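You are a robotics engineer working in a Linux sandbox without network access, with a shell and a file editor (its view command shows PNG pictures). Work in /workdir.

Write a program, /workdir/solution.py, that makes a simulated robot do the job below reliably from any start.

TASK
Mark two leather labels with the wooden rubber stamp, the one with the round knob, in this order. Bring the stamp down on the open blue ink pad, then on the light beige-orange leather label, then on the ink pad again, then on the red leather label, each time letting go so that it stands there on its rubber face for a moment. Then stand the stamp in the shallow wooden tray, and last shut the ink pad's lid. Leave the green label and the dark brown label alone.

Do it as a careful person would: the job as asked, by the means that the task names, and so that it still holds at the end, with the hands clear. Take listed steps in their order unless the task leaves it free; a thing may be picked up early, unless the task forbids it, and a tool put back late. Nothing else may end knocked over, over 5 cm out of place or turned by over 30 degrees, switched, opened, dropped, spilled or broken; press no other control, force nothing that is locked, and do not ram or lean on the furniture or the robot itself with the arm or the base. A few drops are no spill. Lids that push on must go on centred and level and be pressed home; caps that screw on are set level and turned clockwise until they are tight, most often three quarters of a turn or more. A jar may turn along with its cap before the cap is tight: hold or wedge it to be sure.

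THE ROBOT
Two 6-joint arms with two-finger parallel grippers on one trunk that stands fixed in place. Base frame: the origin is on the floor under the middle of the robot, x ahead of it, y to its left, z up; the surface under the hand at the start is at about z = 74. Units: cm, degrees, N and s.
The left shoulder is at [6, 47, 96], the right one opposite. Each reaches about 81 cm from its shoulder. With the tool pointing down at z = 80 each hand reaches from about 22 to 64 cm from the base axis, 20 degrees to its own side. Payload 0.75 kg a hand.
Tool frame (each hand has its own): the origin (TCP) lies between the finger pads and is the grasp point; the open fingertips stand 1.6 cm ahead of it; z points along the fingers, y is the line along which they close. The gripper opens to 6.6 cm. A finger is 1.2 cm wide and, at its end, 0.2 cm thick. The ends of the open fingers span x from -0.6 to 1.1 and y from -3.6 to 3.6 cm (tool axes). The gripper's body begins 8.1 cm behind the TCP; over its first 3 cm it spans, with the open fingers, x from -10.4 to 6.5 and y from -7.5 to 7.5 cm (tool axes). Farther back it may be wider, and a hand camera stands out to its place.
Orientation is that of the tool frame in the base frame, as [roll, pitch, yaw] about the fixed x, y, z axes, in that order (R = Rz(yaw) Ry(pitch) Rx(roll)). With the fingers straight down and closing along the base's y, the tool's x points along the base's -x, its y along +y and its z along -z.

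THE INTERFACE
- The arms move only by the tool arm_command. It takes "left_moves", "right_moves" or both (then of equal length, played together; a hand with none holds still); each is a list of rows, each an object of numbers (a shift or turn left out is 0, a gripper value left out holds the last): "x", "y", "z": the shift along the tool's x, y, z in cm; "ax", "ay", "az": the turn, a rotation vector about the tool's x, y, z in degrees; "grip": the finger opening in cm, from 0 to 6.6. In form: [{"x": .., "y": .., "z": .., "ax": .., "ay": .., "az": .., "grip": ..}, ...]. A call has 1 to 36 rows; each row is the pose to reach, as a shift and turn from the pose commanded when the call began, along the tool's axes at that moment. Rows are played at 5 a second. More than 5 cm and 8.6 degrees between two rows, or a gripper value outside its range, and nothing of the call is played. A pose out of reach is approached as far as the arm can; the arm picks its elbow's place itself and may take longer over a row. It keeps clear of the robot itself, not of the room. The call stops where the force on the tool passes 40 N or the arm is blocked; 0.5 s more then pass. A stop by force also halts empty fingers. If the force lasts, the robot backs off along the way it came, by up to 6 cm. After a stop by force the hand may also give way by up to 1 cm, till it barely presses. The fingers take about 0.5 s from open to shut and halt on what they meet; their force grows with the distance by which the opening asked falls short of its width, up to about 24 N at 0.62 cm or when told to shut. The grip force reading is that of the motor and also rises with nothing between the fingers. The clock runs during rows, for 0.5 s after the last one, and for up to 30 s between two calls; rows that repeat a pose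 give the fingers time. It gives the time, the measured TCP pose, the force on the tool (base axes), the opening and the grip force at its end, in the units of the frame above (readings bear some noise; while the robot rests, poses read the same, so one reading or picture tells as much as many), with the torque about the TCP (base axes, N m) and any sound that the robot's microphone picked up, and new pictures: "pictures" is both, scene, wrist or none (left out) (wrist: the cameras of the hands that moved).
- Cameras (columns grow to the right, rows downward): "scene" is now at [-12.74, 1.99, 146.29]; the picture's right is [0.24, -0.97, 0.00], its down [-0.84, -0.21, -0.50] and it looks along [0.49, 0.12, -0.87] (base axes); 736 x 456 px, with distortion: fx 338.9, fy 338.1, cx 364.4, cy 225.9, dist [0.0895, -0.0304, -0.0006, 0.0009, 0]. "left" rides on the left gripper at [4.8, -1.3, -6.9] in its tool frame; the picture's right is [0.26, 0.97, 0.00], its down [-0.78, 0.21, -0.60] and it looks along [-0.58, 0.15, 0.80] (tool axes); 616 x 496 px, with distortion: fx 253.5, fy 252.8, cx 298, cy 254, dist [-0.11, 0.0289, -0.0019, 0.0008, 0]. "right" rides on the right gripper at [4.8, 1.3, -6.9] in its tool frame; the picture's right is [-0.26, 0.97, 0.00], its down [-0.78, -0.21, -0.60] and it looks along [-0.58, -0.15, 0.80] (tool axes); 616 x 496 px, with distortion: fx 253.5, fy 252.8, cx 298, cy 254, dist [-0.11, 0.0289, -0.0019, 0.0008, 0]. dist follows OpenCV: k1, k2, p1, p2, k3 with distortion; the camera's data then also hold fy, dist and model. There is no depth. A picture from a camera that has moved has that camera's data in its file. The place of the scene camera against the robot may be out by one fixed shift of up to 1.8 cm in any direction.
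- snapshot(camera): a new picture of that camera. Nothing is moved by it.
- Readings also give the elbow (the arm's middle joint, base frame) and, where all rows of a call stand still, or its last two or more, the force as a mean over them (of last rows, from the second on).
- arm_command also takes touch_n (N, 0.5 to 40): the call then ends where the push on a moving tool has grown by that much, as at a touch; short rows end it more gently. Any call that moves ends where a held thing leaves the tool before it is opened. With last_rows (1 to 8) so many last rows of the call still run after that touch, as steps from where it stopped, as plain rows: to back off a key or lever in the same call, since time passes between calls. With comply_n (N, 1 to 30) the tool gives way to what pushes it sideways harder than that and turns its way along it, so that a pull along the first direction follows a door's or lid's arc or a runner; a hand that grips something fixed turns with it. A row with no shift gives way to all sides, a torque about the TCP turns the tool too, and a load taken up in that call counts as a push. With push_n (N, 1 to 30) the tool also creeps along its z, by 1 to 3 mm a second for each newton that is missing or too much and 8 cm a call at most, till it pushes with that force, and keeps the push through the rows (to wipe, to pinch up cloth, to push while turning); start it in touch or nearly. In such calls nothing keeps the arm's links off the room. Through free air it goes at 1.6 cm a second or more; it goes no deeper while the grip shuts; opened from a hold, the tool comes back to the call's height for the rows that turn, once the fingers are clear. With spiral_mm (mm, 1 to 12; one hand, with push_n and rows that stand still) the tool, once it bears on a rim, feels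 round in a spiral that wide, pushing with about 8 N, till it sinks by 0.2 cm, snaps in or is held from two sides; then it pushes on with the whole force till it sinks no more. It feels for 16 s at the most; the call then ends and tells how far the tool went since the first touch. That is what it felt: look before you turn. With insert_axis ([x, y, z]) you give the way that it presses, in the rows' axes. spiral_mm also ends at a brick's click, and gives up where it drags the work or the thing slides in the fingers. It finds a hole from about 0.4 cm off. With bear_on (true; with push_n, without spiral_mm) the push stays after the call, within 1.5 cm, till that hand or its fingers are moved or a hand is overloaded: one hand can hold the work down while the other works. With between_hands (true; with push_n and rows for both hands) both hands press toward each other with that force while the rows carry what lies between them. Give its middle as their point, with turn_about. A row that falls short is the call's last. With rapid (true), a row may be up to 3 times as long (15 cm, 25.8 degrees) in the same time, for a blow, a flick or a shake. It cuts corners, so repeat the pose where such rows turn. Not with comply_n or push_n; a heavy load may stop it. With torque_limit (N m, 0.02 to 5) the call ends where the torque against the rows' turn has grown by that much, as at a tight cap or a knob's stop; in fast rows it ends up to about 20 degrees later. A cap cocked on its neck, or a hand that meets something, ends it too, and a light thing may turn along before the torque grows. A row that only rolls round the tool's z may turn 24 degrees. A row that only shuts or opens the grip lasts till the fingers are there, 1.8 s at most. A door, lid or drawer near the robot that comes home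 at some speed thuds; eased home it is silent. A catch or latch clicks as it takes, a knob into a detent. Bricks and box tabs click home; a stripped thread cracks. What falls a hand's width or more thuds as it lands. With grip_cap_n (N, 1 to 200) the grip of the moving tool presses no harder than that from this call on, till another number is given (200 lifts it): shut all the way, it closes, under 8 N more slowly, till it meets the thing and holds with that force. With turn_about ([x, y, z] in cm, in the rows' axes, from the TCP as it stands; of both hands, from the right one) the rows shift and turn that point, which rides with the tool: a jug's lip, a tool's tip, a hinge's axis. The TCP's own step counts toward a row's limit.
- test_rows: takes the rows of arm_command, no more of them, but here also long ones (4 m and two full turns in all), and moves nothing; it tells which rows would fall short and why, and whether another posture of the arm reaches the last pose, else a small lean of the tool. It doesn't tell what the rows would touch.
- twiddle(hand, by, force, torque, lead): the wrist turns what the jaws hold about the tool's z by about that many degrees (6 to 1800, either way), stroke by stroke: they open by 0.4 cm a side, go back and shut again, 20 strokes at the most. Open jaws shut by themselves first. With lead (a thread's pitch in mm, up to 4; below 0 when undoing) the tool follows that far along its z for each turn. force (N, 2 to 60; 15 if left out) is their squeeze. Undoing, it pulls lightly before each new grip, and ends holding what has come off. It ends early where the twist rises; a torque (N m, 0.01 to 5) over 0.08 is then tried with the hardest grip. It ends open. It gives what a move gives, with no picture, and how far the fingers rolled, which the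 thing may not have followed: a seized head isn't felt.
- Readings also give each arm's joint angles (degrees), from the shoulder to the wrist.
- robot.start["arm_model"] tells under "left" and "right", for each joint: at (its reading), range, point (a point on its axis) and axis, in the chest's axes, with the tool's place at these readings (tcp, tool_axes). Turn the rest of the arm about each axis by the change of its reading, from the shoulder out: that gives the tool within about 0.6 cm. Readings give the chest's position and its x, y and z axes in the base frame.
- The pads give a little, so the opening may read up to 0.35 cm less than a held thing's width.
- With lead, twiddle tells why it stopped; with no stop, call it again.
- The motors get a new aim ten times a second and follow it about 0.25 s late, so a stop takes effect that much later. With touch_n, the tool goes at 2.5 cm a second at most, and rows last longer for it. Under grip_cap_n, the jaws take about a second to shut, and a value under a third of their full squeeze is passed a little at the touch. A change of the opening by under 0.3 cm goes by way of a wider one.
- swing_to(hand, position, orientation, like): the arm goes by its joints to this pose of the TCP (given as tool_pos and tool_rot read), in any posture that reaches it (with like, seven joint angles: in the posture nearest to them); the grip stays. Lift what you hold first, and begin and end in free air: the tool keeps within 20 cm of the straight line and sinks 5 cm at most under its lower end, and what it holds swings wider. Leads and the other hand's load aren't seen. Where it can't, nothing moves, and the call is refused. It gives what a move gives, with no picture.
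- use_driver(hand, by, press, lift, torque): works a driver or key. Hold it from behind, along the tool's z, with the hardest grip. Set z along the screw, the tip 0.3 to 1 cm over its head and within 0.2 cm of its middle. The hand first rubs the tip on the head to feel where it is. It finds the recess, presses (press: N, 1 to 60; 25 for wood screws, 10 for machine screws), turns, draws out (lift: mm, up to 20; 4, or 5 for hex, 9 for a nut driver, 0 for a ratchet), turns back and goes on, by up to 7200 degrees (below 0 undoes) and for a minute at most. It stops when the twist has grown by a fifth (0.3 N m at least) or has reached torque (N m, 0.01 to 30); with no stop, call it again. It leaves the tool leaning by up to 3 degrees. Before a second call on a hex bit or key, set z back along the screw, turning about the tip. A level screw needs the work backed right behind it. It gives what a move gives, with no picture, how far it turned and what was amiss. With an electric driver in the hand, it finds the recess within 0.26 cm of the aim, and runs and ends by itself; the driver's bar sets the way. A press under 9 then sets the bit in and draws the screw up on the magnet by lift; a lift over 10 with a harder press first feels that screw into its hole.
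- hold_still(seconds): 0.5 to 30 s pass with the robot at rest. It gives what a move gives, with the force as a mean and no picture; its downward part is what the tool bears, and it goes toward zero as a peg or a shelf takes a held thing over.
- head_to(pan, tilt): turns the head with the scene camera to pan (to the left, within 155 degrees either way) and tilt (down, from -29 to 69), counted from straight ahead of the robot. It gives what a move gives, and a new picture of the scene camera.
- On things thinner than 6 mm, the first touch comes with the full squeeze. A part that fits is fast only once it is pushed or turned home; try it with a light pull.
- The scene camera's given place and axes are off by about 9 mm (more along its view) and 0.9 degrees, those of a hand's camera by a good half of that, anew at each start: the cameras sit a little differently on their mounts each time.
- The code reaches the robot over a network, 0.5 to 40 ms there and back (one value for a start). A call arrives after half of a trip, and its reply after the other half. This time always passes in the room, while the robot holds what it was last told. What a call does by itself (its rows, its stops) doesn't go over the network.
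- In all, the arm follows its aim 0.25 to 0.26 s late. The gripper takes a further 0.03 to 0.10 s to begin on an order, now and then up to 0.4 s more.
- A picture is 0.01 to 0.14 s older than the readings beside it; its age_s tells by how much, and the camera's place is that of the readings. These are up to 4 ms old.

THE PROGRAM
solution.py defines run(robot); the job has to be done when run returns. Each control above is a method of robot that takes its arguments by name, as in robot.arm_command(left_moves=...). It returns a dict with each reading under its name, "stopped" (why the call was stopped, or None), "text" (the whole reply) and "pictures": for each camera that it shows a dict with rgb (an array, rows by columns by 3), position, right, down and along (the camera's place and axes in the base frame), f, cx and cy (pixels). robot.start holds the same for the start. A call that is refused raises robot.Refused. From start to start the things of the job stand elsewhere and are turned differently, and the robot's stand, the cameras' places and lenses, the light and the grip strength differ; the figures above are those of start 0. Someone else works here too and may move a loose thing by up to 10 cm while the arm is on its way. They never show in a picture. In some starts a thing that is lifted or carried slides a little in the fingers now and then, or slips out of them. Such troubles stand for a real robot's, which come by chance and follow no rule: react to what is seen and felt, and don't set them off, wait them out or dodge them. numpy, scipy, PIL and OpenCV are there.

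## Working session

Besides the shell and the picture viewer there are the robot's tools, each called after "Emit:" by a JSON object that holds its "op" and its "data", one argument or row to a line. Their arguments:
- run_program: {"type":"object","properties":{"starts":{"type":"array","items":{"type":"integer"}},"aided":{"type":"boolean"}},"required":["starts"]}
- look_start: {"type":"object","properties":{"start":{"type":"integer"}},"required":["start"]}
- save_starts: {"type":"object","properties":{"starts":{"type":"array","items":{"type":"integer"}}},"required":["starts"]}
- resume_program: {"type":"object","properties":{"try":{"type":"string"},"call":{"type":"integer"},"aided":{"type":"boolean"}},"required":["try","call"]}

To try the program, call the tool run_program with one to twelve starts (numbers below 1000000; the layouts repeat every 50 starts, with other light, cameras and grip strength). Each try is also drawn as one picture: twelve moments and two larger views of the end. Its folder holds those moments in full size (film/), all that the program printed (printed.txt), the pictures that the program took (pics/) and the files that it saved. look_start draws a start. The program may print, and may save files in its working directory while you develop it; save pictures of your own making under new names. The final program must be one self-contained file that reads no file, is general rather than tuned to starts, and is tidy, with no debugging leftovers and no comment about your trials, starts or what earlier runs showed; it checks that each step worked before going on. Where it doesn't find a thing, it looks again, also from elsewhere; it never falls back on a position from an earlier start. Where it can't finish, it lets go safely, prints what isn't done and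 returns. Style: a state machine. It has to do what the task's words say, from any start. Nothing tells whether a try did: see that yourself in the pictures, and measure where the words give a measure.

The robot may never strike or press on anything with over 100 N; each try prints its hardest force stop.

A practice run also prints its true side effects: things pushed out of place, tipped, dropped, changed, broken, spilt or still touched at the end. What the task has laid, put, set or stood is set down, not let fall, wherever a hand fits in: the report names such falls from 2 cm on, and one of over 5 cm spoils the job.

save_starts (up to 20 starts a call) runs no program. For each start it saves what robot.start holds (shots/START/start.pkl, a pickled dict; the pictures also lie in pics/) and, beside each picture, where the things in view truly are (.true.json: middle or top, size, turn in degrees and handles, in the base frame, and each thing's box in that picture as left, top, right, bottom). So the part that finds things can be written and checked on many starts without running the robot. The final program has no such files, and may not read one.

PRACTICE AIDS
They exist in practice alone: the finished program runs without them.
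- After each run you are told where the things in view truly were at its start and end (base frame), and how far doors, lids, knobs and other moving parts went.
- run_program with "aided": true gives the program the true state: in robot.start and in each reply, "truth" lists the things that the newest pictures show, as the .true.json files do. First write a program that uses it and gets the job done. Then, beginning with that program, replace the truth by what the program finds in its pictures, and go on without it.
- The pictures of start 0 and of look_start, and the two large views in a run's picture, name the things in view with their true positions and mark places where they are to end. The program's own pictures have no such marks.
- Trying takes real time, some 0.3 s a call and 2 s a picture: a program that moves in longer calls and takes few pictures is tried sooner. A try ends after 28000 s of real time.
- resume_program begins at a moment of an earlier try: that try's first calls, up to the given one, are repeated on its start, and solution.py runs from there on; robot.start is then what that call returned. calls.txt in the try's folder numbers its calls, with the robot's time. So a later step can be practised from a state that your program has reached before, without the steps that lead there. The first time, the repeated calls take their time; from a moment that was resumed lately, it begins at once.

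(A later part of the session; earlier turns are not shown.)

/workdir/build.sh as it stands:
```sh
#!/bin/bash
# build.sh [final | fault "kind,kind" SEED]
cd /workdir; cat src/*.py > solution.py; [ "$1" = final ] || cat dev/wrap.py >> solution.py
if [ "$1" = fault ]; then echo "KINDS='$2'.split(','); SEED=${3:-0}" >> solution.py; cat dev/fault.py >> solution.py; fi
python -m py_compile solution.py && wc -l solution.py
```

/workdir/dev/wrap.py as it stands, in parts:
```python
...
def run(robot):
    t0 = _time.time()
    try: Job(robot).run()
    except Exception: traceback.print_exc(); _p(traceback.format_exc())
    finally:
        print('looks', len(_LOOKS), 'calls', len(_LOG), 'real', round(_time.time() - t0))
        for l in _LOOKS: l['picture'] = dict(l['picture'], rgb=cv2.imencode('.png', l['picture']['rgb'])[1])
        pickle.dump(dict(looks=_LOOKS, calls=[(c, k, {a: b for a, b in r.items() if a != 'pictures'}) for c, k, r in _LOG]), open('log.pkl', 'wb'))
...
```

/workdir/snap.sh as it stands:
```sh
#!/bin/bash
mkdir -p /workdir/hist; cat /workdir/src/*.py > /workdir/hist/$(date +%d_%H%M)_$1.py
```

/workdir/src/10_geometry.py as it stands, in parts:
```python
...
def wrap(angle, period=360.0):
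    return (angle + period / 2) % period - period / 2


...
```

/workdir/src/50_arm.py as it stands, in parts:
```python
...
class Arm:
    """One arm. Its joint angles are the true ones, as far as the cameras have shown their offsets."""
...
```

```bash
cd /workdir && ./snap.sh wayup; cat dev/fault.py
```

```text
# ---- development fault injection ----
_F = dict(done=False, state=None)
def _arm_fault(job):
    rng = np.random.default_rng(int(abs(np.sum(job.link.readings['right_tool_pos'])) * 1000) + SEED)
    _F.update(job=job, rng=rng, kind=str(rng.choice(KINDS)), step=int(rng.integers(0, 5)))
    if _F['kind'] == 'movelid': _F['step'] = 5
    print('FAULT plan', _F['kind'], _F['step'])
_init = Job.__init__
def _init2(self, robot): _init(self, robot); _arm_fault(self)
Job.__init__ = _init2
def _say(*a): print('FAULT', *a); _p('  FAULT', *a); _F['done'] = True
def _wrong_place(w, name):
    rng = _F['rng']
    for _ in range(200):
        a, r = rng.uniform(0, 360), rng.uniform(3, 10); s = rot_z(a) @ [r, 0, 0]; p = origin(w.pose(name)) + s
        size = dict(pad=8, tray=8).get(name, 3)
        if 24 < p[0] < 58 and all(norm((p - origin(w.pose(n)))[:2]) > size + dict(pad=7, tray=7).get(n, 2) for n in w.known if n not in (name, 'stamp')): break
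    turn = rng.uniform(-25, 25)
    if name == 'stamp': w.stamp = make_pose(p, rot_z(turn) @ w.stamp[:3, :3])
    else: w.filter.state[w.filter.index[name]] += [s[0], s[1], turn]
    _say('belief of', name, 'shifted', s.round(1), round(turn))
def _fstate(name):
    fn = getattr(Job, name)
    def g(self):
        _F['state'] = name; w = self.world; rng = _F['rng']
        if not _F['done'] and self.step == _F['step']:
            k = _F['kind']
            if k == 'movestation' and name == 'carry': _wrong_place(w, self.station)
            if k == 'movelid' and name == 'shut_lid': _wrong_place(w, 'pad')
            if k == 'aside' and name == 'carry': _say('aside'); return State.PUT_ASIDE
            if k == 'giveup' and name == 'set_down': _say('giveup'); return State.GIVE_UP
        if not _F['done'] and _F['kind'] == 'movestamp' and name == 'approach': _wrong_place(w, 'stamp')
        return fn(self)
    setattr(Job, name, g)
for _s in State:
    if _s is not State.DONE: _fstate(_s.name.lower())
_lower = Arm.lower
def _lower2(self, pose, **k):
    _lower(self, pose, **k)
    if _F['kind'] == 'press' and _F['job'].step < 2:
        here = self.pose
        for depth in np.arange(1.0, 6.1, 0.5):
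            self.glide(shifted(here, -depth * UP), in_touch=True); F = self.link.readings[self.side + '_force']
            if norm(F) > 31 or distance(here, self.pose) > 0.9: break
        _say('press', depth, self.link.call('hold_still', seconds=2)[self.side + '_force']); self.glide(here, in_touch=True); self.relax()
Arm.lower = _lower2
_play = Arm._play
def _play2(self, poses, **grip):
    job, rng = _F['job'], _F['rng']
    if not _F['done'] and job.step == _F['step'] and job.world.holder is self and _F['state'] == 'carry' and len(poses) > 3 and not grip:
        if _F['kind'] in ('drop', 'tip'):
            k = int(rng.integers(1, len(poses))); _play(self, poses[:k])
            if _F['kind'] == 'tip':
                turn = max((np.r_[0, 0, 1, rot_z(a) @ [38, 0, 0]] for a in rng.uniform(0, 360, 2)), key=lambda t: -overreach(self.solve(nudged(self.commanded, t))))
                _F['done'] = True; self.glide(nudged(self.pose, turn), stride=2); poses = [self.commanded] * 99
            _say('drop from', round(job.world.pose('stamp')[2, 3] - 74, 1), 'at', origin(job.world.pose('stamp'))[:2])
            _play(self, list(poses[k:k + 2]), grip=4.2); _play(self, [self.commanded] * 3, grip=0.0)
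            raise Setback('the held thing left the tool')
    return _play(self, poses, **grip)
Arm._play = _play2
```

```bash
cd /workdir && ./build.sh fault "tip,tip,aside,giveup,drop" 5
```

```text
1782 solution.py
```

Emit:
{"op": "run_program", "data": {
  "starts": [600034,600026,600016,600005,600009,600021,600030,600003],
  "aided": true
}}

```text
start 600034: the program ran to its end; ended at 35 s after 29 calls; force stops 0; side effects: stamp is still touched; picture: runs/029_start600034/film.png
truly, at the start (base frame, cm): rubber stamp middle [34.3, -5.0, 77.9], turned -112.0 degrees; ink pad middle [39.4, 8.8, 74.6], turned -43.0 degrees; leather label middle [46.4, 18.6, 74.2], turned 18.0 degrees; leather label middle [59.4, -12.2, 74.2], turned -15.0 degrees; label tray top [29.8, 28.0, 74.5], turned -63.0 degrees; ink pad lid middle [43.3, 13.0, 78.7], turned to 115.0 degrees (shut 0.0, open 115.0); leather label middle [47.0, 35.8, 74.2], turned -90.0 degrees; label tray middle [29.8, 28.0, 74.7], turned -63.0 degrees; row counter plus key middle [55.6, 26.1, 76.0], slid to -0.0 (shut 0.0, open 0.2); row counter clear key middle [55.6, 23.1, 76.0], slid to -0.0 (shut 0.0, open 0.2); row counter middle [57.5, 24.8, 74.9], turned -90.0 degrees; pale yarn ball middle [59.0, 42.8, 78.0], turned -90.0 degrees; leather label middle [31.0, 5.8, 74.2], turned -90.0 degrees; pale yarn ball middle [68.4, 40.0, 78.0], turned -90.0 degrees; mottled yarn ball middle [61.3, 51.6, 78.3], turned -90.0 degrees; mobile phone middle [59.5, 12.3, 74.4], turned -73.0 degrees
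truly, at the end (base frame, cm): rubber stamp middle [39.3, 8.7, 80.0], turned -43.0 degrees; ink pad middle [39.4, 8.8, 74.6], turned -43.0 degrees; leather label middle [46.4, 18.6, 74.2], turned 18.0 degrees; leather label middle [59.4, -12.2, 74.2], turned -15.0 degrees; label tray top [29.8, 28.0, 74.5], turned -63.0 degrees; ink pad lid middle [43.3, 13.0, 78.7], turned to 115.0 degrees (shut 0.0, open 115.0); leather label middle [31.0, 5.8, 74.2], turned -90.0 degrees; care card middle [56.5, -2.2, 74.0], turned -103.0 degrees; mobile phone middle [59.5, 12.3, 74.4], turned -73.0 degrees; label tray middle [29.8, 28.0, 74.7], turned -63.0 degrees; row counter plus key middle [55.6, 26.1, 76.0], slid to -0.0 (shut 0.0, open 0.2); row counter middle [57.5, 24.8, 74.9], turned -90.0 degrees; leather label middle [47.0, 35.8, 74.2], turned -90.0 degrees; bead bowl middle [58.0, -39.0, 76.6], turned -90.0 degrees; yarn scale tare button middle [53.8, -61.4, 75.9], slid to -0.0 (shut 0.0, open 0.2); hook stand middle [75.0, 22.3, 76.7], turned -90.0 degrees
truly, parts that move: ink pad lid turns from 0 (shut) to 115 (open) degrees: 115 at the start, 115 to 115 on the way, 115 at the end; row counter plus key slides from 0 (shut) to 2 (open) mm: -0 at the start, -0 to -0 on the way, -0 at the end; row counter clear key slides from 0 (shut) to 2 (open) mm: -0 at the start, -0 to -0 on the way, -0 at the end; yarn scale tare button slides from 0 (shut) to 2 (open) mm: -0 at the start, -0 to -0 on the way, -0 at the end
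FAULT plan drop 1
Traceback (most recent call last):
  File "solution.py", line 1710, in run
    try: Job(robot).run()
         ~~~~~~~~~~~~~~^^
  File "solution.py", line 1293, in run
    state = getattr(self, state.name.lower())()
  File "solution.py", line 1755, in g
    return fn(self)
  File "solution.py", line 1686, in g
    try: return fn(self)
                ~~^^^^^^
  File "solution.py", line 1400, in set_down
    arm.lower(planned)
    ~~~~~~~~~^^^^^^^^^
  File "solution.py", line 1761, in _lower2
    _lower(self, pose, **k)
    ~~~~~~^^^^^^^^^^^^^^^^^
  File "solution.py", line 1718, in _lower2
    n = len(_LOG); _lower(self, pose, **k); P = np.array([r[self.side + '_tool_pos'] for _, _, r in _LOG[n:]])
                   ~~~~~~^^^^^^^^^^^^^^^^^
  File "solution.py", line 1718, in _lower2
    n = len(_LOG); _lower(self, pose, **k); P = np.array([r[self.side + '_tool_pos'] for _, _, r in _LOG[n:]])
                   ~~~~~~^^^^^^^^^^^^^^^^^
  File "solution.py", line 1718, in _lower2
    n = len(_LOG); _lower(self, pose, **k); P = np.array([r[self.side + '_tool_pos'] for _, _, r in _LOG[n:]])
                   ~~~~~~^^^^^^^^^^^^^^^^^
RecursionError: maximum recursion depth exceeded
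looks 10 calls 29 real 51

start 600026: the program ran to its end; ended at 70 s after 44 calls; force stops 0; side effects: stamp is still touched; picture: runs/029_start600026/film.png
truly, at the start (base frame, cm): rubber stamp middle [30.5, -4.5, 77.9], turned 174.0 degrees; ink pad middle [40.0, 0.7, 74.6], turned 72.0 degrees; leather label middle [41.5, 25.1, 74.2], turned 158.0 degrees; leather label middle [39.0, -22.4, 74.2], turned 136.0 degrees; label tray top [29.6, 21.9, 74.5], turned -30.0 degrees; ink pad lid middle [34.6, 2.4, 78.7], turned to 115.0 degrees (shut 0.0, open 115.0); label tray middle [29.6, 21.9, 74.7], turned -30.0 degrees; row counter clear key middle [51.3, 20.3, 76.0], slid to -0.0 (shut 0.0, open 0.2); row counter plus key middle [51.3, 23.3, 76.0], slid to -0.0 (shut 0.0, open 0.2); leather label middle [42.7, 33.0, 74.2], turned -90.0 degrees; row counter middle [53.2, 22.0, 74.9], turned -90.0 degrees; leather label middle [26.7, 3.0, 74.2], turned -90.0 degrees; mobile phone middle [55.2, 9.5, 74.4], turned -73.0 degrees; care card middle [52.2, -5.0, 74.0], turned -103.0 degrees; crochet hook middle [70.2, 22.0, 82.4], turned 136.0 degrees; crochet hook middle [70.7, 25.5, 82.5], turned 9.0 degrees
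truly, at the end (base frame, cm): rubber stamp middle [40.1, 0.8, 79.9], turned -108.0 degrees; ink pad middle [39.9, 0.8, 74.6], turned 72.0 degrees; leather label middle [41.5, 25.1, 74.2], turned 158.0 degrees; leather label middle [39.0, -22.4, 74.2], turned 136.0 degrees; label tray top [29.6, 21.9, 74.5], turned -30.0 degrees; ink pad lid middle [34.4, 2.6, 78.7], turned to 115.0 degrees (shut 0.0, open 115.0); care card middle [52.2, -5.0, 74.0], turned -103.0 degrees; leather label middle [26.7, 3.0, 74.2], turned -90.0 degrees; mobile phone middle [55.2, 9.5, 74.4], turned -73.0 degrees; label tray middle [29.6, 21.9, 74.7], turned -30.0 degrees; row counter plus key middle [51.3, 23.3, 76.0], slid to -0.0 (shut 0.0, open 0.2); row counter middle [53.2, 22.0, 74.9], turned -90.0 degrees; granny square middle [60.0, -23.0, 74.3], its own corners [[52.1, -20.0, 74.3], [57.0, -30.9, 74.3], [67.9, -26.1, 74.3], [63.0, -15.1, 74.3]], 100% lying open; leather label middle [42.7, 33.0, 74.2], turned -90.0 degrees; bead bowl middle [58.0, -39.0, 76.6], turned -90.0 degrees; yarn scale tare button middle [53.8, -61.4, 75.9], slid to -0.0 (shut 0.0, open 0.2)
truly, parts that move: ink pad lid turns from 0 (shut) to 115 (open) degrees: 115 at the start, 115 to 115 on the way, 115 at the end; row counter clear key slides from 0 (shut) to 2 (open) mm: -0 at the start, -0 to -0 on the way, -0 at the end; row counter plus key slides from 0 (shut) to 2 (open) mm: -0 at the start, -0 to -0 on the way, -0 at the end; yarn scale tare button slides from 0 (shut) to 2 (open) mm: -0 at the start, -0 to -0 on the way, -0 at the end
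FAULT plan tip 0
FAULT drop from 8.0 at [37.17  1.67]
CARRY: the held thing left the tool
Traceback (most recent call last):
  File "solution.py", line 1710, in run
    try: Job(robot).run()
         ~~~~~~~~~~~~~~^^
  File "solution.py", line 1293, in run
    state = getattr(self, state.name.lower())()
  File "solution.py", line 1755, in g
    return fn(self)
  File "solution.py", line 1686, in g
    try: return fn(self)
                ~~^^^^^^
  File "solution.py", line 1400, in set_down
    arm.lower(planned)
    ~~~~~~~~~^^^^^^^^^
  File "solution.py", line 1761, in _lower2
    _lower(self, pose, **k)
    ~~~~~~^^^^^^^^^^^^^^^^^
  File "solution.py", line 1718, in _lower2
    n = len(_LOG); _lower(self, pose, **k); P = np.array([r[self.side + '_tool_pos'] for _, _, r in _LOG[n:]])
                   ~~~~~~^^^^^^^^^^^^^^^^^
  File "solution.py", line 1718, in _lower2
    n = len(_LOG); _lower(self, pose, **k); P = np.array([r[self.side + '_tool_pos'] for _, _, r in _LOG[n:]])
                   ~~~~~~^^^^^^^^^^^^^^^^^
  File "solution.py", line 1718, in _lower2
    n = len(_LOG); _lower(self, pose, **k); P = np.array([r[self.side + '_tool_pos'] for _, _, r in _LOG[n:]])
                   ~~~~~~^^^^^^^^^^^^^^^^^
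RecursionError: maximum recursion depth exceeded
looks 15 calls 44 real 99

start 600016: the program ran to its end; ended at 33 s after 26 calls; force stops 0; side effects: stamp is still touched; picture: runs/029_start600016/film.png
truly, at the start (base frame, cm): rubber stamp middle [40.9, 3.9, 77.9], turned -56.0 degrees; ink pad middle [37.8, 16.2, 74.6], turned -174.0 degrees; leather label middle [38.0, 23.0, 74.2], turned 136.0 degrees; leather label middle [43.1, -18.4, 74.2], turned -146.0 degrees; label tray top [30.3, 34.8, 74.5], turned 172.0 degrees; ink pad lid middle [38.4, 10.5, 78.7], turned to 115.0 degrees (shut 0.0, open 115.0); leather label middle [40.9, 38.0, 74.2], turned -90.0 degrees; label tray middle [30.3, 34.8, 74.7], turned 172.0 degrees; row counter plus key middle [49.5, 28.3, 76.0], slid to -0.0 (shut 0.0, open 0.2); leather label middle [24.9, 8.0, 74.2], turned -90.0 degrees; row counter clear key middle [49.5, 25.3, 76.0], slid to -0.0 (shut 0.0, open 0.2); care card middle [50.4, 0.0, 74.0], turned -103.0 degrees; row counter middle [51.4, 27.0, 74.9], turned -90.0 degrees; pale yarn ball middle [59.0, 47.8, 78.0], turned -90.0 degrees; crochet hook middle [68.9, 30.5, 82.5], turned 9.0 degrees; crochet hook middle [68.4, 27.0, 82.4], turned 136.0 degrees
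truly, at the end (base frame, cm): rubber stamp middle [37.8, 16.3, 80.0], turned 6.0 degrees; ink pad middle [37.8, 16.2, 74.6], turned -174.0 degrees; leather label middle [38.0, 23.0, 74.2], turned 136.0 degrees; leather label middle [43.1, -18.4, 74.2], turned -146.0 degrees; label tray top [30.3, 34.8, 74.5], turned 172.0 degrees; ink pad lid middle [38.4, 10.5, 78.7], turned to 115.0 degrees (shut 0.0, open 115.0); leather label middle [24.9, 8.0, 74.2], turned -90.0 degrees; mobile phone middle [53.4, 14.5, 74.4], turned -73.0 degrees; row counter plus key middle [49.5, 28.3, 76.0], slid to -0.0 (shut 0.0, open 0.2); row counter middle [51.4, 27.0, 74.9], turned -90.0 degrees; label tray middle [30.3, 34.8, 74.7], turned 172.0 degrees; care card middle [50.4, 0.0, 74.0], turned -103.0 degrees; leather label middle [40.9, 38.0, 74.2], turned -90.0 degrees; crochet hook middle [68.4, 27.0, 82.4], turned 136.0 degrees; hook stand middle [68.9, 24.5, 76.7], turned -90.0 degrees; yarn scale tare button middle [53.8, -56.4, 75.9], slid to -0.0 (shut 0.0, open 0.2)
truly, parts that move: ink pad lid turns from 0 (shut) to 115 (open) degrees: 115 at the start, 115 to 115 on the way, 115 at the end; row counter plus key slides from 0 (shut) to 2 (open) mm: -0 at the start, -0 to -0 on the way, -0 at the end; row counter clear key slides from 0 (shut) to 2 (open) mm: -0 at the start, -0 to -0 on the way, -0 at the end; yarn scale tare button slides from 0 (shut) to 2 (open) mm: -0 at the start, -0 to -0 on the way, -0 at the end
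FAULT plan giveup 3
Traceback (most recent call last):
  File "solution.py", line 1710, in run
    try: Job(robot).run()
         ~~~~~~~~~~~~~~^^
  File "solution.py", line 1293, in run
    state = getattr(self, state.name.lower())()
  File "solution.py", line 1755, in g
    return fn(self)
  File "solution.py", line 1686, in g
    try: return fn(self)
                ~~^^^^^^
  File "solution.py", line 1400, in set_down
    arm.lower(planned)
    ~~~~~~~~~^^^^^^^^^
  File "solution.py", line 1761, in _lower2
    _lower(self, pose, **k)
    ~~~~~~^^^^^^^^^^^^^^^^^
  File "solution.py", line 1718, in _lower2
    n = len(_LOG); _lower(self, pose, **k); P = np.array([r[self.side + '_tool_pos'] for _, _, r in _LOG[n:]])
                   ~~~~~~^^^^^^^^^^^^^^^^^
  File "solution.py", line 1718, in _lower2
    n = len(_LOG); _lower(self, pose, **k); P = np.array([r[self.side + '_tool_pos'] for _, _, r in _LOG[n:]])
                   ~~~~~~^^^^^^^^^^^^^^^^^
  File "solution.py", line 1718, in _lower2
    n = len(_LOG); _lower(self, pose, **k); P = np.array([r[self.side + '_tool_pos'] for _, _, r in _LOG[n:]])
                   ~~~~~~^^^^^^^^^^^^^^^^^
RecursionError: maximum recursion depth exceeded
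looks 10 calls 26 real 53

start 600005: the program ran to its end; ended at 34 s after 24 calls; force stops 0; side effects: stamp is still touched; picture: runs/029_start600005/film.png
truly, at the start (base frame, cm): rubber stamp middle [25.7, -8.5, 77.9], turned -172.0 degrees; ink pad middle [33.0, -0.1, 74.6], turned -162.0 degrees; leather label middle [40.5, 21.0, 74.2], turned 79.0 degrees; leather label middle [39.0, -24.6, 74.2], turned -137.0 degrees; label tray top [29.7, 23.2, 74.5], turned 5.0 degrees; ink pad lid middle [34.8, -5.5, 78.7], turned to 115.0 degrees (shut 0.0, open 115.0); row counter plus key middle [49.0, 18.3, 76.0], slid to -0.0 (shut 0.0, open 0.2); row counter clear key middle [49.0, 15.3, 76.0], slid to -0.0 (shut 0.0, open 0.2); label tray middle [29.7, 23.2, 74.7], turned 5.0 degrees; leather label middle [40.4, 28.0, 74.2], turned -90.0 degrees; row counter middle [50.9, 17.0, 74.9], turned -90.0 degrees; care card middle [49.9, -10.0, 74.0], turned -103.0 degrees; mobile phone middle [52.9, 4.5, 74.4], turned -73.0 degrees; leather label middle [24.4, -2.0, 74.2], turned -90.0 degrees; crochet hook middle [67.9, 17.0, 82.4], turned 136.0 degrees; crochet hook middle [68.4, 20.5, 82.5], turned 9.0 degrees
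truly, at the end (base frame, cm): rubber stamp middle [33.0, 0.0, 79.8], turned -162.0 degrees; ink pad middle [33.0, -0.1, 74.6], turned -162.0 degrees; leather label middle [40.5, 21.0, 74.2], turned 79.0 degrees; leather label middle [39.0, -24.6, 74.2], turned -137.0 degrees; label tray top [29.7, 23.2, 74.5], turned 5.0 degrees; ink pad lid middle [34.8, -5.5, 78.7], turned to 115.0 degrees (shut 0.0, open 115.0); leather label middle [24.4, -2.0, 74.2], turned -90.0 degrees; care card middle [49.9, -10.0, 74.0], turned -103.0 degrees; mobile phone middle [52.9, 4.5, 74.4], turned -73.0 degrees; row counter clear key middle [49.0, 15.3, 76.0], slid to -0.0 (shut 0.0, open 0.2); label tray middle [29.7, 23.2, 74.7], turned 5.0 degrees; row counter plus key middle [49.0, 18.3, 76.0], slid to -0.0 (shut 0.0, open 0.2); row counter middle [50.9, 17.0, 74.9], turned -90.0 degrees; stitch chart middle [38.5, 58.2, 74.0], its own corners [[30.5, 65.5, 74.0], [30.6, 50.9, 74.0], [46.4, 51.0, 74.0], [46.3, 65.6, 74.0]], 100% lying open; leather label middle [40.4, 28.0, 74.2], turned -90.0 degrees; crochet hook middle [39.5, 67.7, 75.4], turned -8.0 degrees
truly, parts that move: ink pad lid turns from 0 (shut) to 115 (open) degrees: 115 at the start, 115 to 115 on the way, 115 at the end; row counter plus key slides from 0 (shut) to 2 (open) mm: -0 at the start, -0 to -0 on the way, -0 at the end; row counter clear key slides from 0 (shut) to 2 (open) mm: -0 at the start, -0 to -0 on the way, -0 at the end; yarn scale tare button slides from 0 (shut) to 2 (open) mm: -0 at the start, -0 to -0 on the way, -0 at the end
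FAULT plan tip 4
Traceback (most recent call last):
  File "solution.py", line 1710, in run
    try: Job(robot).run()
         ~~~~~~~~~~~~~~^^
  File "solution.py", line 1293, in run
    state = getattr(self, state.name.lower())()
  File "solution.py", line 1755, in g
    return fn(self)
  File "solution.py", line 1686, in g
    try: return fn(self)
                ~~^^^^^^
  File "solution.py", line 1400, in set_down
    arm.lower(planned)
    ~~~~~~~~~^^^^^^^^^
  File "solution.py", line 1761, in _lower2
    _lower(self, pose, **k)
    ~~~~~~^^^^^^^^^^^^^^^^^
  File "solution.py", line 1718, in _lower2
    n = len(_LOG); _lower(self, pose, **k); P = np.array([r[self.side + '_tool_pos'] for _, _, r in _LOG[n:]])
                   ~~~~~~^^^^^^^^^^^^^^^^^
  File "solution.py", line 1718, in _lower2
    n = len(_LOG); _lower(self, pose, **k); P = np.array([r[self.side + '_tool_pos'] for _, _, r in _LOG[n:]])
                   ~~~~~~^^^^^^^^^^^^^^^^^
  File "solution.py", line 1718, in _lower2
    n = len(_LOG); _lower(self, pose, **k); P = np.array([r[self.side + '_tool_pos'] for _, _, r in _LOG[n:]])
                   ~~~~~~^^^^^^^^^^^^^^^^^
RecursionError: maximum recursion depth exceeded
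looks 10 calls 24 real 54

start 600009: the program ran to its end; ended at 34 s after 24 calls; force stops 0; side effects: stamp is still touched; picture: runs/029_start600009/film.png
truly, at the start (base frame, cm): rubber stamp middle [46.7, -15.4, 77.9], turned -26.0 degrees; ink pad middle [46.4, 4.4, 74.6], turned -108.0 degrees; leather label middle [44.6, 22.9, 74.2], turned -142.0 degrees; leather label middle [44.1, -21.3, 74.2], turned -9.0 degrees; label tray top [34.0, 14.8, 74.5], turned 92.0 degrees; ink pad lid middle [51.8, 2.6, 78.7], turned to 115.0 degrees (shut 0.0, open 115.0); leather label middle [36.0, 1.9, 74.2], turned -90.0 degrees; label tray middle [34.0, 14.8, 74.7], turned 92.0 degrees; leather label middle [52.0, 31.9, 74.2], turned -90.0 degrees; row counter plus key middle [60.6, 22.2, 76.0], slid to -0.0 (shut 0.0, open 0.2); row counter clear key middle [60.6, 19.2, 76.0], slid to -0.0 (shut 0.0, open 0.2); care card middle [61.5, -6.1, 74.0], turned -103.0 degrees; row counter middle [62.5, 20.9, 74.9], turned -90.0 degrees; pale yarn ball middle [64.0, 37.8, 78.0], turned -90.0 degrees; granny square middle [65.0, -28.0, 74.3], its own corners [[57.1, -25.0, 74.3], [62.0, -35.9, 74.3], [72.9, -31.1, 74.3], [68.0, -20.1, 74.3]], 100% lying open; mobile phone middle [64.5, 8.4, 74.4], turned -73.0 degrees
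truly, at the end (base frame, cm): rubber stamp middle [46.3, 4.5, 80.0], turned 72.0 degrees; ink pad middle [46.4, 4.4, 74.6], turned -108.0 degrees; leather label middle [44.6, 22.9, 74.2], turned -142.0 degrees; leather label middle [44.1, -21.3, 74.2], turned -9.0 degrees; label tray top [34.0, 14.8, 74.5], turned 92.0 degrees; ink pad lid middle [51.8, 2.6, 78.7], turned to 115.0 degrees (shut 0.0, open 115.0); leather label middle [36.0, 1.9, 74.2], turned -90.0 degrees; label tray middle [34.0, 14.8, 74.7], turned 92.0 degrees; mobile phone middle [64.5, 8.4, 74.4], turned -73.0 degrees; care card middle [61.5, -6.1, 74.0], turned -103.0 degrees; row counter clear key middle [60.6, 19.2, 76.0], slid to -0.0 (shut 0.0, open 0.2); row counter plus key middle [60.6, 22.2, 76.0], slid to -0.0 (shut 0.0, open 0.2); row counter middle [62.5, 20.9, 74.9], turned -90.0 degrees; leather label middle [52.0, 31.9, 74.2], turned -90.0 degrees; stitch chart middle [43.5, 58.2, 74.0], its own corners [[35.5, 65.5, 74.0], [35.6, 50.9, 74.0], [51.4, 51.0, 74.0], [51.3, 65.6, 74.0]], 100% lying open; crochet hook middle [44.5, 67.7, 75.4], turned -8.0 degrees
truly, parts that move: ink pad lid turns from 0 (shut) to 115 (open) degrees: 115 at the start, 115 to 115 on the way, 115 at the end; row counter plus key slides from 0 (shut) to 2 (open) mm: -0 at the start, -0 to -0 on the way, -0 at the end; row counter clear key slides from 0 (shut) to 2 (open) mm: -0 at the start, -0 to -0 on the way, -0 at the end; yarn scale tare button slides from 0 (shut) to 2 (open) mm: -0 at the start, -0 to -0 on the way, -0 at the end
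FAULT plan tip 1
Traceback (most recent call last):
  File "solution.py", line 1710, in run
    try: Job(robot).run()
         ~~~~~~~~~~~~~~^^
  File "solution.py", line 1293, in run
    state = getattr(self, state.name.lower())()
  File "solution.py", line 1755, in g
    return fn(self)
  File "solution.py", line 1686, in g
    try: return fn(self)
                ~~^^^^^^
  File "solution.py", line 1400, in set_down
    arm.lower(planned)
    ~~~~~~~~~^^^^^^^^^
  File "solution.py", line 1761, in _lower2
    _lower(self, pose, **k)
    ~~~~~~^^^^^^^^^^^^^^^^^
  File "solution.py", line 1718, in _lower2
    n = len(_LOG); _lower(self, pose, **k); P = np.array([r[self.side + '_tool_pos'] for _, _, r in _LOG[n:]])
                   ~~~~~~^^^^^^^^^^^^^^^^^
  File "solution.py", line 1718, in _lower2
    n = len(_LOG); _lower(self, pose, **k); P = np.array([r[self.side + '_tool_pos'] for _, _, r in _LOG[n:]])
                   ~~~~~~^^^^^^^^^^^^^^^^^
  File "solution.py", line 1718, in _lower2
    n = len(_LOG); _lower(self, pose, **k); P = np.array([r[self.side + '_tool_pos'] for _, _, r in _LOG[n:]])
                   ~~~~~~^^^^^^^^^^^^^^^^^
RecursionError: maximum recursion depth exceeded
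looks 9 calls 24 real 51

start 600021: the program ran to its end; ended at 36 s after 29 calls; force stops 0; side effects: stamp is still touched; picture: runs/029_start600021/film.png
truly, at the start (base frame, cm): rubber stamp middle [30.7, -5.0, 77.9], turned -121.0 degrees; ink pad middle [34.4, 9.6, 74.6], turned -3.0 degrees; leather label middle [40.4, 29.2, 74.2], turned -65.0 degrees; leather label middle [48.7, -10.3, 74.2], turned 9.0 degrees; label tray top [28.5, 26.3, 74.5], turned -30.0 degrees; ink pad lid middle [34.7, 15.3, 78.7], turned to 115.0 degrees (shut 0.0, open 115.0); leather label middle [42.0, 37.3, 74.2], turned -90.0 degrees; leather label middle [26.0, 7.3, 74.2], turned -90.0 degrees; pale yarn ball middle [54.0, 42.8, 78.0], turned -90.0 degrees; row counter plus key middle [50.6, 27.6, 76.0], slid to -0.0 (shut 0.0, open 0.2); label tray middle [28.5, 26.3, 74.7], turned -30.0 degrees; row counter middle [52.5, 26.3, 74.9], turned -90.0 degrees; mottled yarn ball middle [56.3, 51.6, 78.3], turned -90.0 degrees; care card middle [51.5, -0.7, 74.0], turned -103.0 degrees; pale yarn ball middle [63.4, 40.0, 78.0], turned -90.0 degrees; crochet hook middle [70.0, 29.8, 82.5], turned 6.0 degrees
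truly, at the end (base frame, cm): rubber stamp middle [34.5, 9.5, 80.1], turned 176.0 degrees; ink pad middle [34.4, 9.6, 74.6], turned -3.0 degrees; leather label middle [40.4, 29.2, 74.2], turned -65.0 degrees; leather label middle [48.7, -10.3, 74.2], turned 9.0 degrees; label tray top [28.5, 26.3, 74.5], turned -30.0 degrees; ink pad lid middle [34.7, 15.3, 78.7], turned to 115.0 degrees (shut 0.0, open 115.0); leather label middle [26.0, 7.3, 74.2], turned -90.0 degrees; label tray middle [28.5, 26.3, 74.7], turned -30.0 degrees; care card middle [51.5, -0.7, 74.0], turned -103.0 degrees; mobile phone middle [54.5, 13.8, 74.4], turned -73.0 degrees; row counter plus key middle [50.6, 27.6, 76.0], slid to -0.0 (shut 0.0, open 0.2); row counter middle [52.5, 26.3, 74.9], turned -90.0 degrees; leather label middle [42.0, 37.3, 74.2], turned -90.0 degrees; bead bowl middle [53.0, -39.0, 76.6], turned -90.0 degrees; yarn scale tare button middle [48.8, -61.4, 75.9], slid to -0.0 (shut 0.0, open 0.2); yarn scale middle [58.0, -57.0, 74.9], turned -97.0 degrees
truly, parts that move: ink pad lid turns from 0 (shut) to 115 (open) degrees: 115 at the start, 115 to 115 on the way, 115 at the end; row counter plus key slides from 0 (shut) to 2 (open) mm: -0 at the start, -0 to -0 on the way, -0 at the end; yarn scale tare button slides from 0 (shut) to 2 (open) mm: -0 at the start, -0 to -0 on the way, -0 at the end
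FAULT plan tip 4
Traceback (most recent call last):
  File "solution.py", line 1710, in run
    try: Job(robot).run()
         ~~~~~~~~~~~~~~^^
  File "solution.py", line 1293, in run
    state = getattr(self, state.name.lower())()
  File "solution.py", line 1755, in g
    return fn(self)
  File "solution.py", line 1686, in g
    try: return fn(self)
                ~~^^^^^^
  File "solution.py", line 1400, in set_down
    arm.lower(planned)
    ~~~~~~~~~^^^^^^^^^
  File "solution.py", line 1761, in _lower2
    _lower(self, pose, **k)
    ~~~~~~^^^^^^^^^^^^^^^^^
  File "solution.py", line 1718, in _lower2
    n = len(_LOG); _lower(self, pose, **k); P = np.array([r[self.side + '_tool_pos'] for _, _, r in _LOG[n:]])
                   ~~~~~~^^^^^^^^^^^^^^^^^
  File "solution.py", line 1718, in _lower2
    n = len(_LOG); _lower(self, pose, **k); P = np.array([r[self.side + '_tool_pos'] for _, _, r in _LOG[n:]])
                   ~~~~~~^^^^^^^^^^^^^^^^^
  File "solution.py", line 1718, in _lower2
    n = len(_LOG); _lower(self, pose, **k); P = np.array([r[self.side + '_tool_pos'] for _, _, r in _LOG[n:]])
                   ~~~~~~^^^^^^^^^^^^^^^^^
RecursionError: maximum recursion depth exceeded
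looks 10 calls 29 real 56

start 600030: the program ran to its end; ended at 37 s after 29 calls; force stops 0; side effects: stamp is still touched; picture: runs/029_start600030/film.png
truly, at the start (base frame, cm): rubber stamp middle [27.0, 5.8, 77.9], turned 90.0 degrees; ink pad middle [39.5, 11.7, 74.6], turned 162.0 degrees; leather label middle [36.1, 21.1, 74.2], turned -56.0 degrees; leather label middle [47.3, -7.0, 74.2], turned -120.0 degrees; label tray top [32.3, 31.1, 74.5], turned 3.0 degrees; ink pad lid middle [37.8, 6.3, 78.7], turned to 115.0 degrees (shut 0.0, open 115.0); leather label middle [47.0, 42.5, 74.2], turned -90.0 degrees; row counter plus key middle [55.6, 32.8, 76.0], slid to -0.0 (shut 0.0, open 0.2); row counter clear key middle [55.6, 29.8, 76.0], slid to -0.0 (shut 0.0, open 0.2); label tray middle [32.3, 31.1, 74.7], turned 3.0 degrees; pale yarn ball middle [59.0, 47.8, 78.0], turned -90.0 degrees; row counter middle [57.5, 31.5, 74.9], turned -90.0 degrees; leather label middle [31.0, 12.5, 74.2], turned -90.0 degrees; care card middle [56.5, 4.5, 74.0], turned -103.0 degrees; pale yarn ball middle [68.4, 45.0, 78.0], turned -90.0 degrees; mottled yarn ball middle [61.3, 56.6, 78.3], turned -90.0 degrees
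truly, at the end (base frame, cm): rubber stamp middle [39.5, 11.9, 80.1], turned 163.0 degrees; ink pad middle [39.5, 11.7, 74.6], turned 162.0 degrees; leather label middle [36.1, 21.1, 74.2], turned -56.0 degrees; leather label middle [47.3, -7.0, 74.2], turned -120.0 degrees; label tray top [32.3, 31.1, 74.5], turned 3.0 degrees; ink pad lid middle [37.8, 6.3, 78.7], turned to 115.0 degrees (shut 0.0, open 115.0); leather label middle [31.0, 12.5, 74.2], turned -90.0 degrees; care card middle [56.5, 4.5, 74.0], turned -103.0 degrees; label tray middle [32.3, 31.1, 74.7], turned 3.0 degrees; mobile phone middle [59.5, 19.0, 74.4], turned -73.0 degrees; row counter clear key middle [55.6, 29.8, 76.0], slid to -0.0 (shut 0.0, open 0.2); row counter plus key middle [55.6, 32.8, 76.0], slid to -0.0 (shut 0.0, open 0.2); row counter middle [57.5, 31.5, 74.9], turned -90.0 degrees; yarn scale tare button middle [53.8, -56.4, 75.9], slid to -0.0 (shut 0.0, open 0.2); leather label middle [47.0, 42.5, 74.2], turned -90.0 degrees; bead bowl middle [58.0, -34.0, 76.6], turned -90.0 degrees
truly, parts that move: ink pad lid turns from 0 (shut) to 115 (open) degrees: 115 at the start, 115 to 115 on the way, 115 at the end; row counter plus key slides from 0 (shut) to 2 (open) mm: -0 at the start, -0 to -0 on the way, -0 at the end; row counter clear key slides from 0 (shut) to 2 (open) mm: -0 at the start, -0 to -0 on the way, -0 at the end; yarn scale tare button slides from 0 (shut) to 2 (open) mm: -0 at the start, -0 to -0 on the way, -0 at the end
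FAULT plan tip 4
Traceback (most recent call last):
  File "solution.py", line 1710, in run
    try: Job(robot).run()
         ~~~~~~~~~~~~~~^^
  File "solution.py", line 1293, in run
    state = getattr(self, state.name.lower())()
  File "solution.py", line 1755, in g
    return fn(self)
  File "solution.py", line 1686, in g
    try: return fn(self)
                ~~^^^^^^
  File "solution.py", line 1400, in set_down
    arm.lower(planned)
    ~~~~~~~~~^^^^^^^^^
  File "solution.py", line 1761, in _lower2
    _lower(self, pose, **k)
    ~~~~~~^^^^^^^^^^^^^^^^^
  File "solution.py", line 1718, in _lower2
    n = len(_LOG); _lower(self, pose, **k); P = np.array([r[self.side + '_tool_pos'] for _, _, r in _LOG[n:]])
                   ~~~~~~^^^^^^^^^^^^^^^^^
  File "solution.py", line 1718, in _lower2
    n = len(_LOG); _lower(self, pose, **k); P = np.array([r[self.side + '_tool_pos'] for _, _, r in _LOG[n:]])
                   ~~~~~~^^^^^^^^^^^^^^^^^
  File "solution.py", line 1718, in _lower2
    n = len(_LOG); _lower(self, pose, **k); P = np.array([r[self.side + '_tool_pos'] for _, _, r in _LOG[n:]])
                   ~~~~~~^^^^^^^^^^^^^^^^^
RecursionError: maximum recursion depth exceeded
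looks 10 calls 29 real 58

start 600003: the program ran to its end; ended at 35 s after 30 calls; force stops 0; side effects: stamp is still touched; picture: runs/029_start600003/film.png
truly, at the start (base frame, cm): rubber stamp middle [42.9, -6.5, 77.9], turned -30.0 degrees; ink pad middle [44.2, 13.9, 74.6], turned 80.0 degrees; leather label middle [54.0, 34.7, 74.2], turned -58.0 degrees; leather label middle [54.0, 8.1, 74.2], turned -73.0 degrees; label tray top [35.8, 30.4, 74.5], turned 40.0 degrees; ink pad lid middle [38.6, 14.9, 78.7], turned to 115.0 degrees (shut 0.0, open 115.0); label tray middle [35.8, 30.4, 74.7], turned 40.0 degrees; yarn scale tare button middle [58.8, -56.4, 75.9], slid to -0.0 (shut 0.0, open 0.2); leather label middle [52.0, 43.0, 74.2], turned -90.0 degrees; leather label middle [36.0, 13.0, 74.2], turned -90.0 degrees; row counter plus key middle [60.6, 33.3, 76.0], slid to -0.0 (shut 0.0, open 0.2); row counter clear key middle [60.6, 30.3, 76.0], slid to -0.0 (shut 0.0, open 0.2); row counter middle [62.5, 32.0, 74.9], turned -90.0 degrees; yarn scale middle [68.0, -52.0, 74.9], turned -97.0 degrees; pale yarn ball middle [64.0, 47.8, 78.0], turned -90.0 degrees; mobile phone middle [64.5, 19.5, 74.4], turned -73.0 degrees
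truly, at the end (base frame, cm): rubber stamp middle [44.3, 13.7, 80.1], turned -100.0 degrees; ink pad middle [44.2, 13.9, 74.6], turned 80.0 degrees; leather label middle [54.0, 34.7, 74.2], turned -58.0 degrees; leather label middle [54.0, 8.1, 74.2], turned -73.0 degrees; label tray top [35.8, 30.4, 74.5], turned 40.0 degrees; ink pad lid middle [38.6, 14.9, 78.7], turned to 115.0 degrees (shut 0.0, open 115.0); leather label middle [36.0, 13.0, 74.2], turned -90.0 degrees; label tray middle [35.8, 30.4, 74.7], turned 40.0 degrees; care card middle [61.5, 5.0, 74.0], turned -103.0 degrees; mobile phone middle [64.5, 19.5, 74.4], turned -73.0 degrees; row counter plus key middle [60.6, 33.3, 76.0], slid to -0.0 (shut 0.0, open 0.2); row counter middle [62.5, 32.0, 74.9], turned -90.0 degrees; leather label middle [52.0, 43.0, 74.2], turned -90.0 degrees; yarn scale tare button middle [58.8, -56.4, 75.9], slid to -0.0 (shut 0.0, open 0.2); granny square middle [65.0, -18.0, 74.3], its own corners [[57.1, -15.0, 74.3], [62.0, -25.9, 74.3], [72.9, -21.1, 74.3], [68.0, -10.1, 74.3]], 100% lying open; hook stand middle [80.0, 29.5, 76.7], turned -90.0 degrees
truly, parts that move: ink pad lid turns from 0 (shut) to 115 (open) degrees: 115 at the start, 115 to 115 on the way, 115 at the end; yarn scale tare button slides from 0 (shut) to 2 (open) mm: -0 at the start, -0 to -0 on the way, -0 at the end; row counter plus key slides from 0 (shut) to 2 (open) mm: -0 at the start, -0 to -0 on the way, -0 at the end; row counter clear key slides from 0 (shut) to 2 (open) mm: -0 at the start, -0 to -0 on the way, -0 at the end
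FAULT plan tip 4
Traceback (most recent call last):
  File "solution.py", line 1710, in run
    try: Job(robot).run()
         ~~~~~~~~~~~~~~^^
  File "solution.py", line 1293, in run
    state = getattr(self, state.name.lower())()
  File "solution.py", line 1755, in g
    return fn(self)
  File "solution.py", line 1686, in g
    try: return fn(self)
                ~~^^^^^^
  File "solution.py", line 1400, in set_down
    arm.lower(planned)
    ~~~~~~~~~^^^^^^^^^
  File "solution.py", line 1761, in _lower2
    _lower(self, pose, **k)
    ~~~~~~^^^^^^^^^^^^^^^^^
  File "solution.py", line 1718, in _lower2
    n = len(_LOG); _lower(self, pose, **k); P = np.array([r[self.side + '_tool_pos'] for _, _, r in _LOG[n:]])
                   ~~~~~~^^^^^^^^^^^^^^^^^
  File "solution.py", line 1718, in _lower2
    n = len(_LOG); _lower(self, pose, **k); P = np.array([r[self.side + '_tool_pos'] for _, _, r in _LOG[n:]])
                   ~~~~~~^^^^^^^^^^^^^^^^^
  File "solution.py", line 1718, in _lower2
    n = len(_LOG); _lower(self, pose, **k); P = np.array([r[self.side + '_tool_pos'] for _, _, r in _LOG[n:]])
                   ~~~~~~^^^^^^^^^^^^^^^^^
RecursionError: maximum recursion depth exceeded
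looks 10 calls 30 real 53
```

```bash
cd /workdir && cat > e1.py <<'E'
from dev.ed import *
cut('/workdir/dev/fault.py','_lower = Arm.lower','_play = Arm._play','')
sub('/workdir/dev/wrap.py','traceback.print_exc(); _p','print(traceback.format_exc()[-400:]); _p')
E
python e1.py && rm e1.py && ./build.sh fault "tip,aside,tip,giveup,drop,aside" 6
```

```text
1772 solution.py
```

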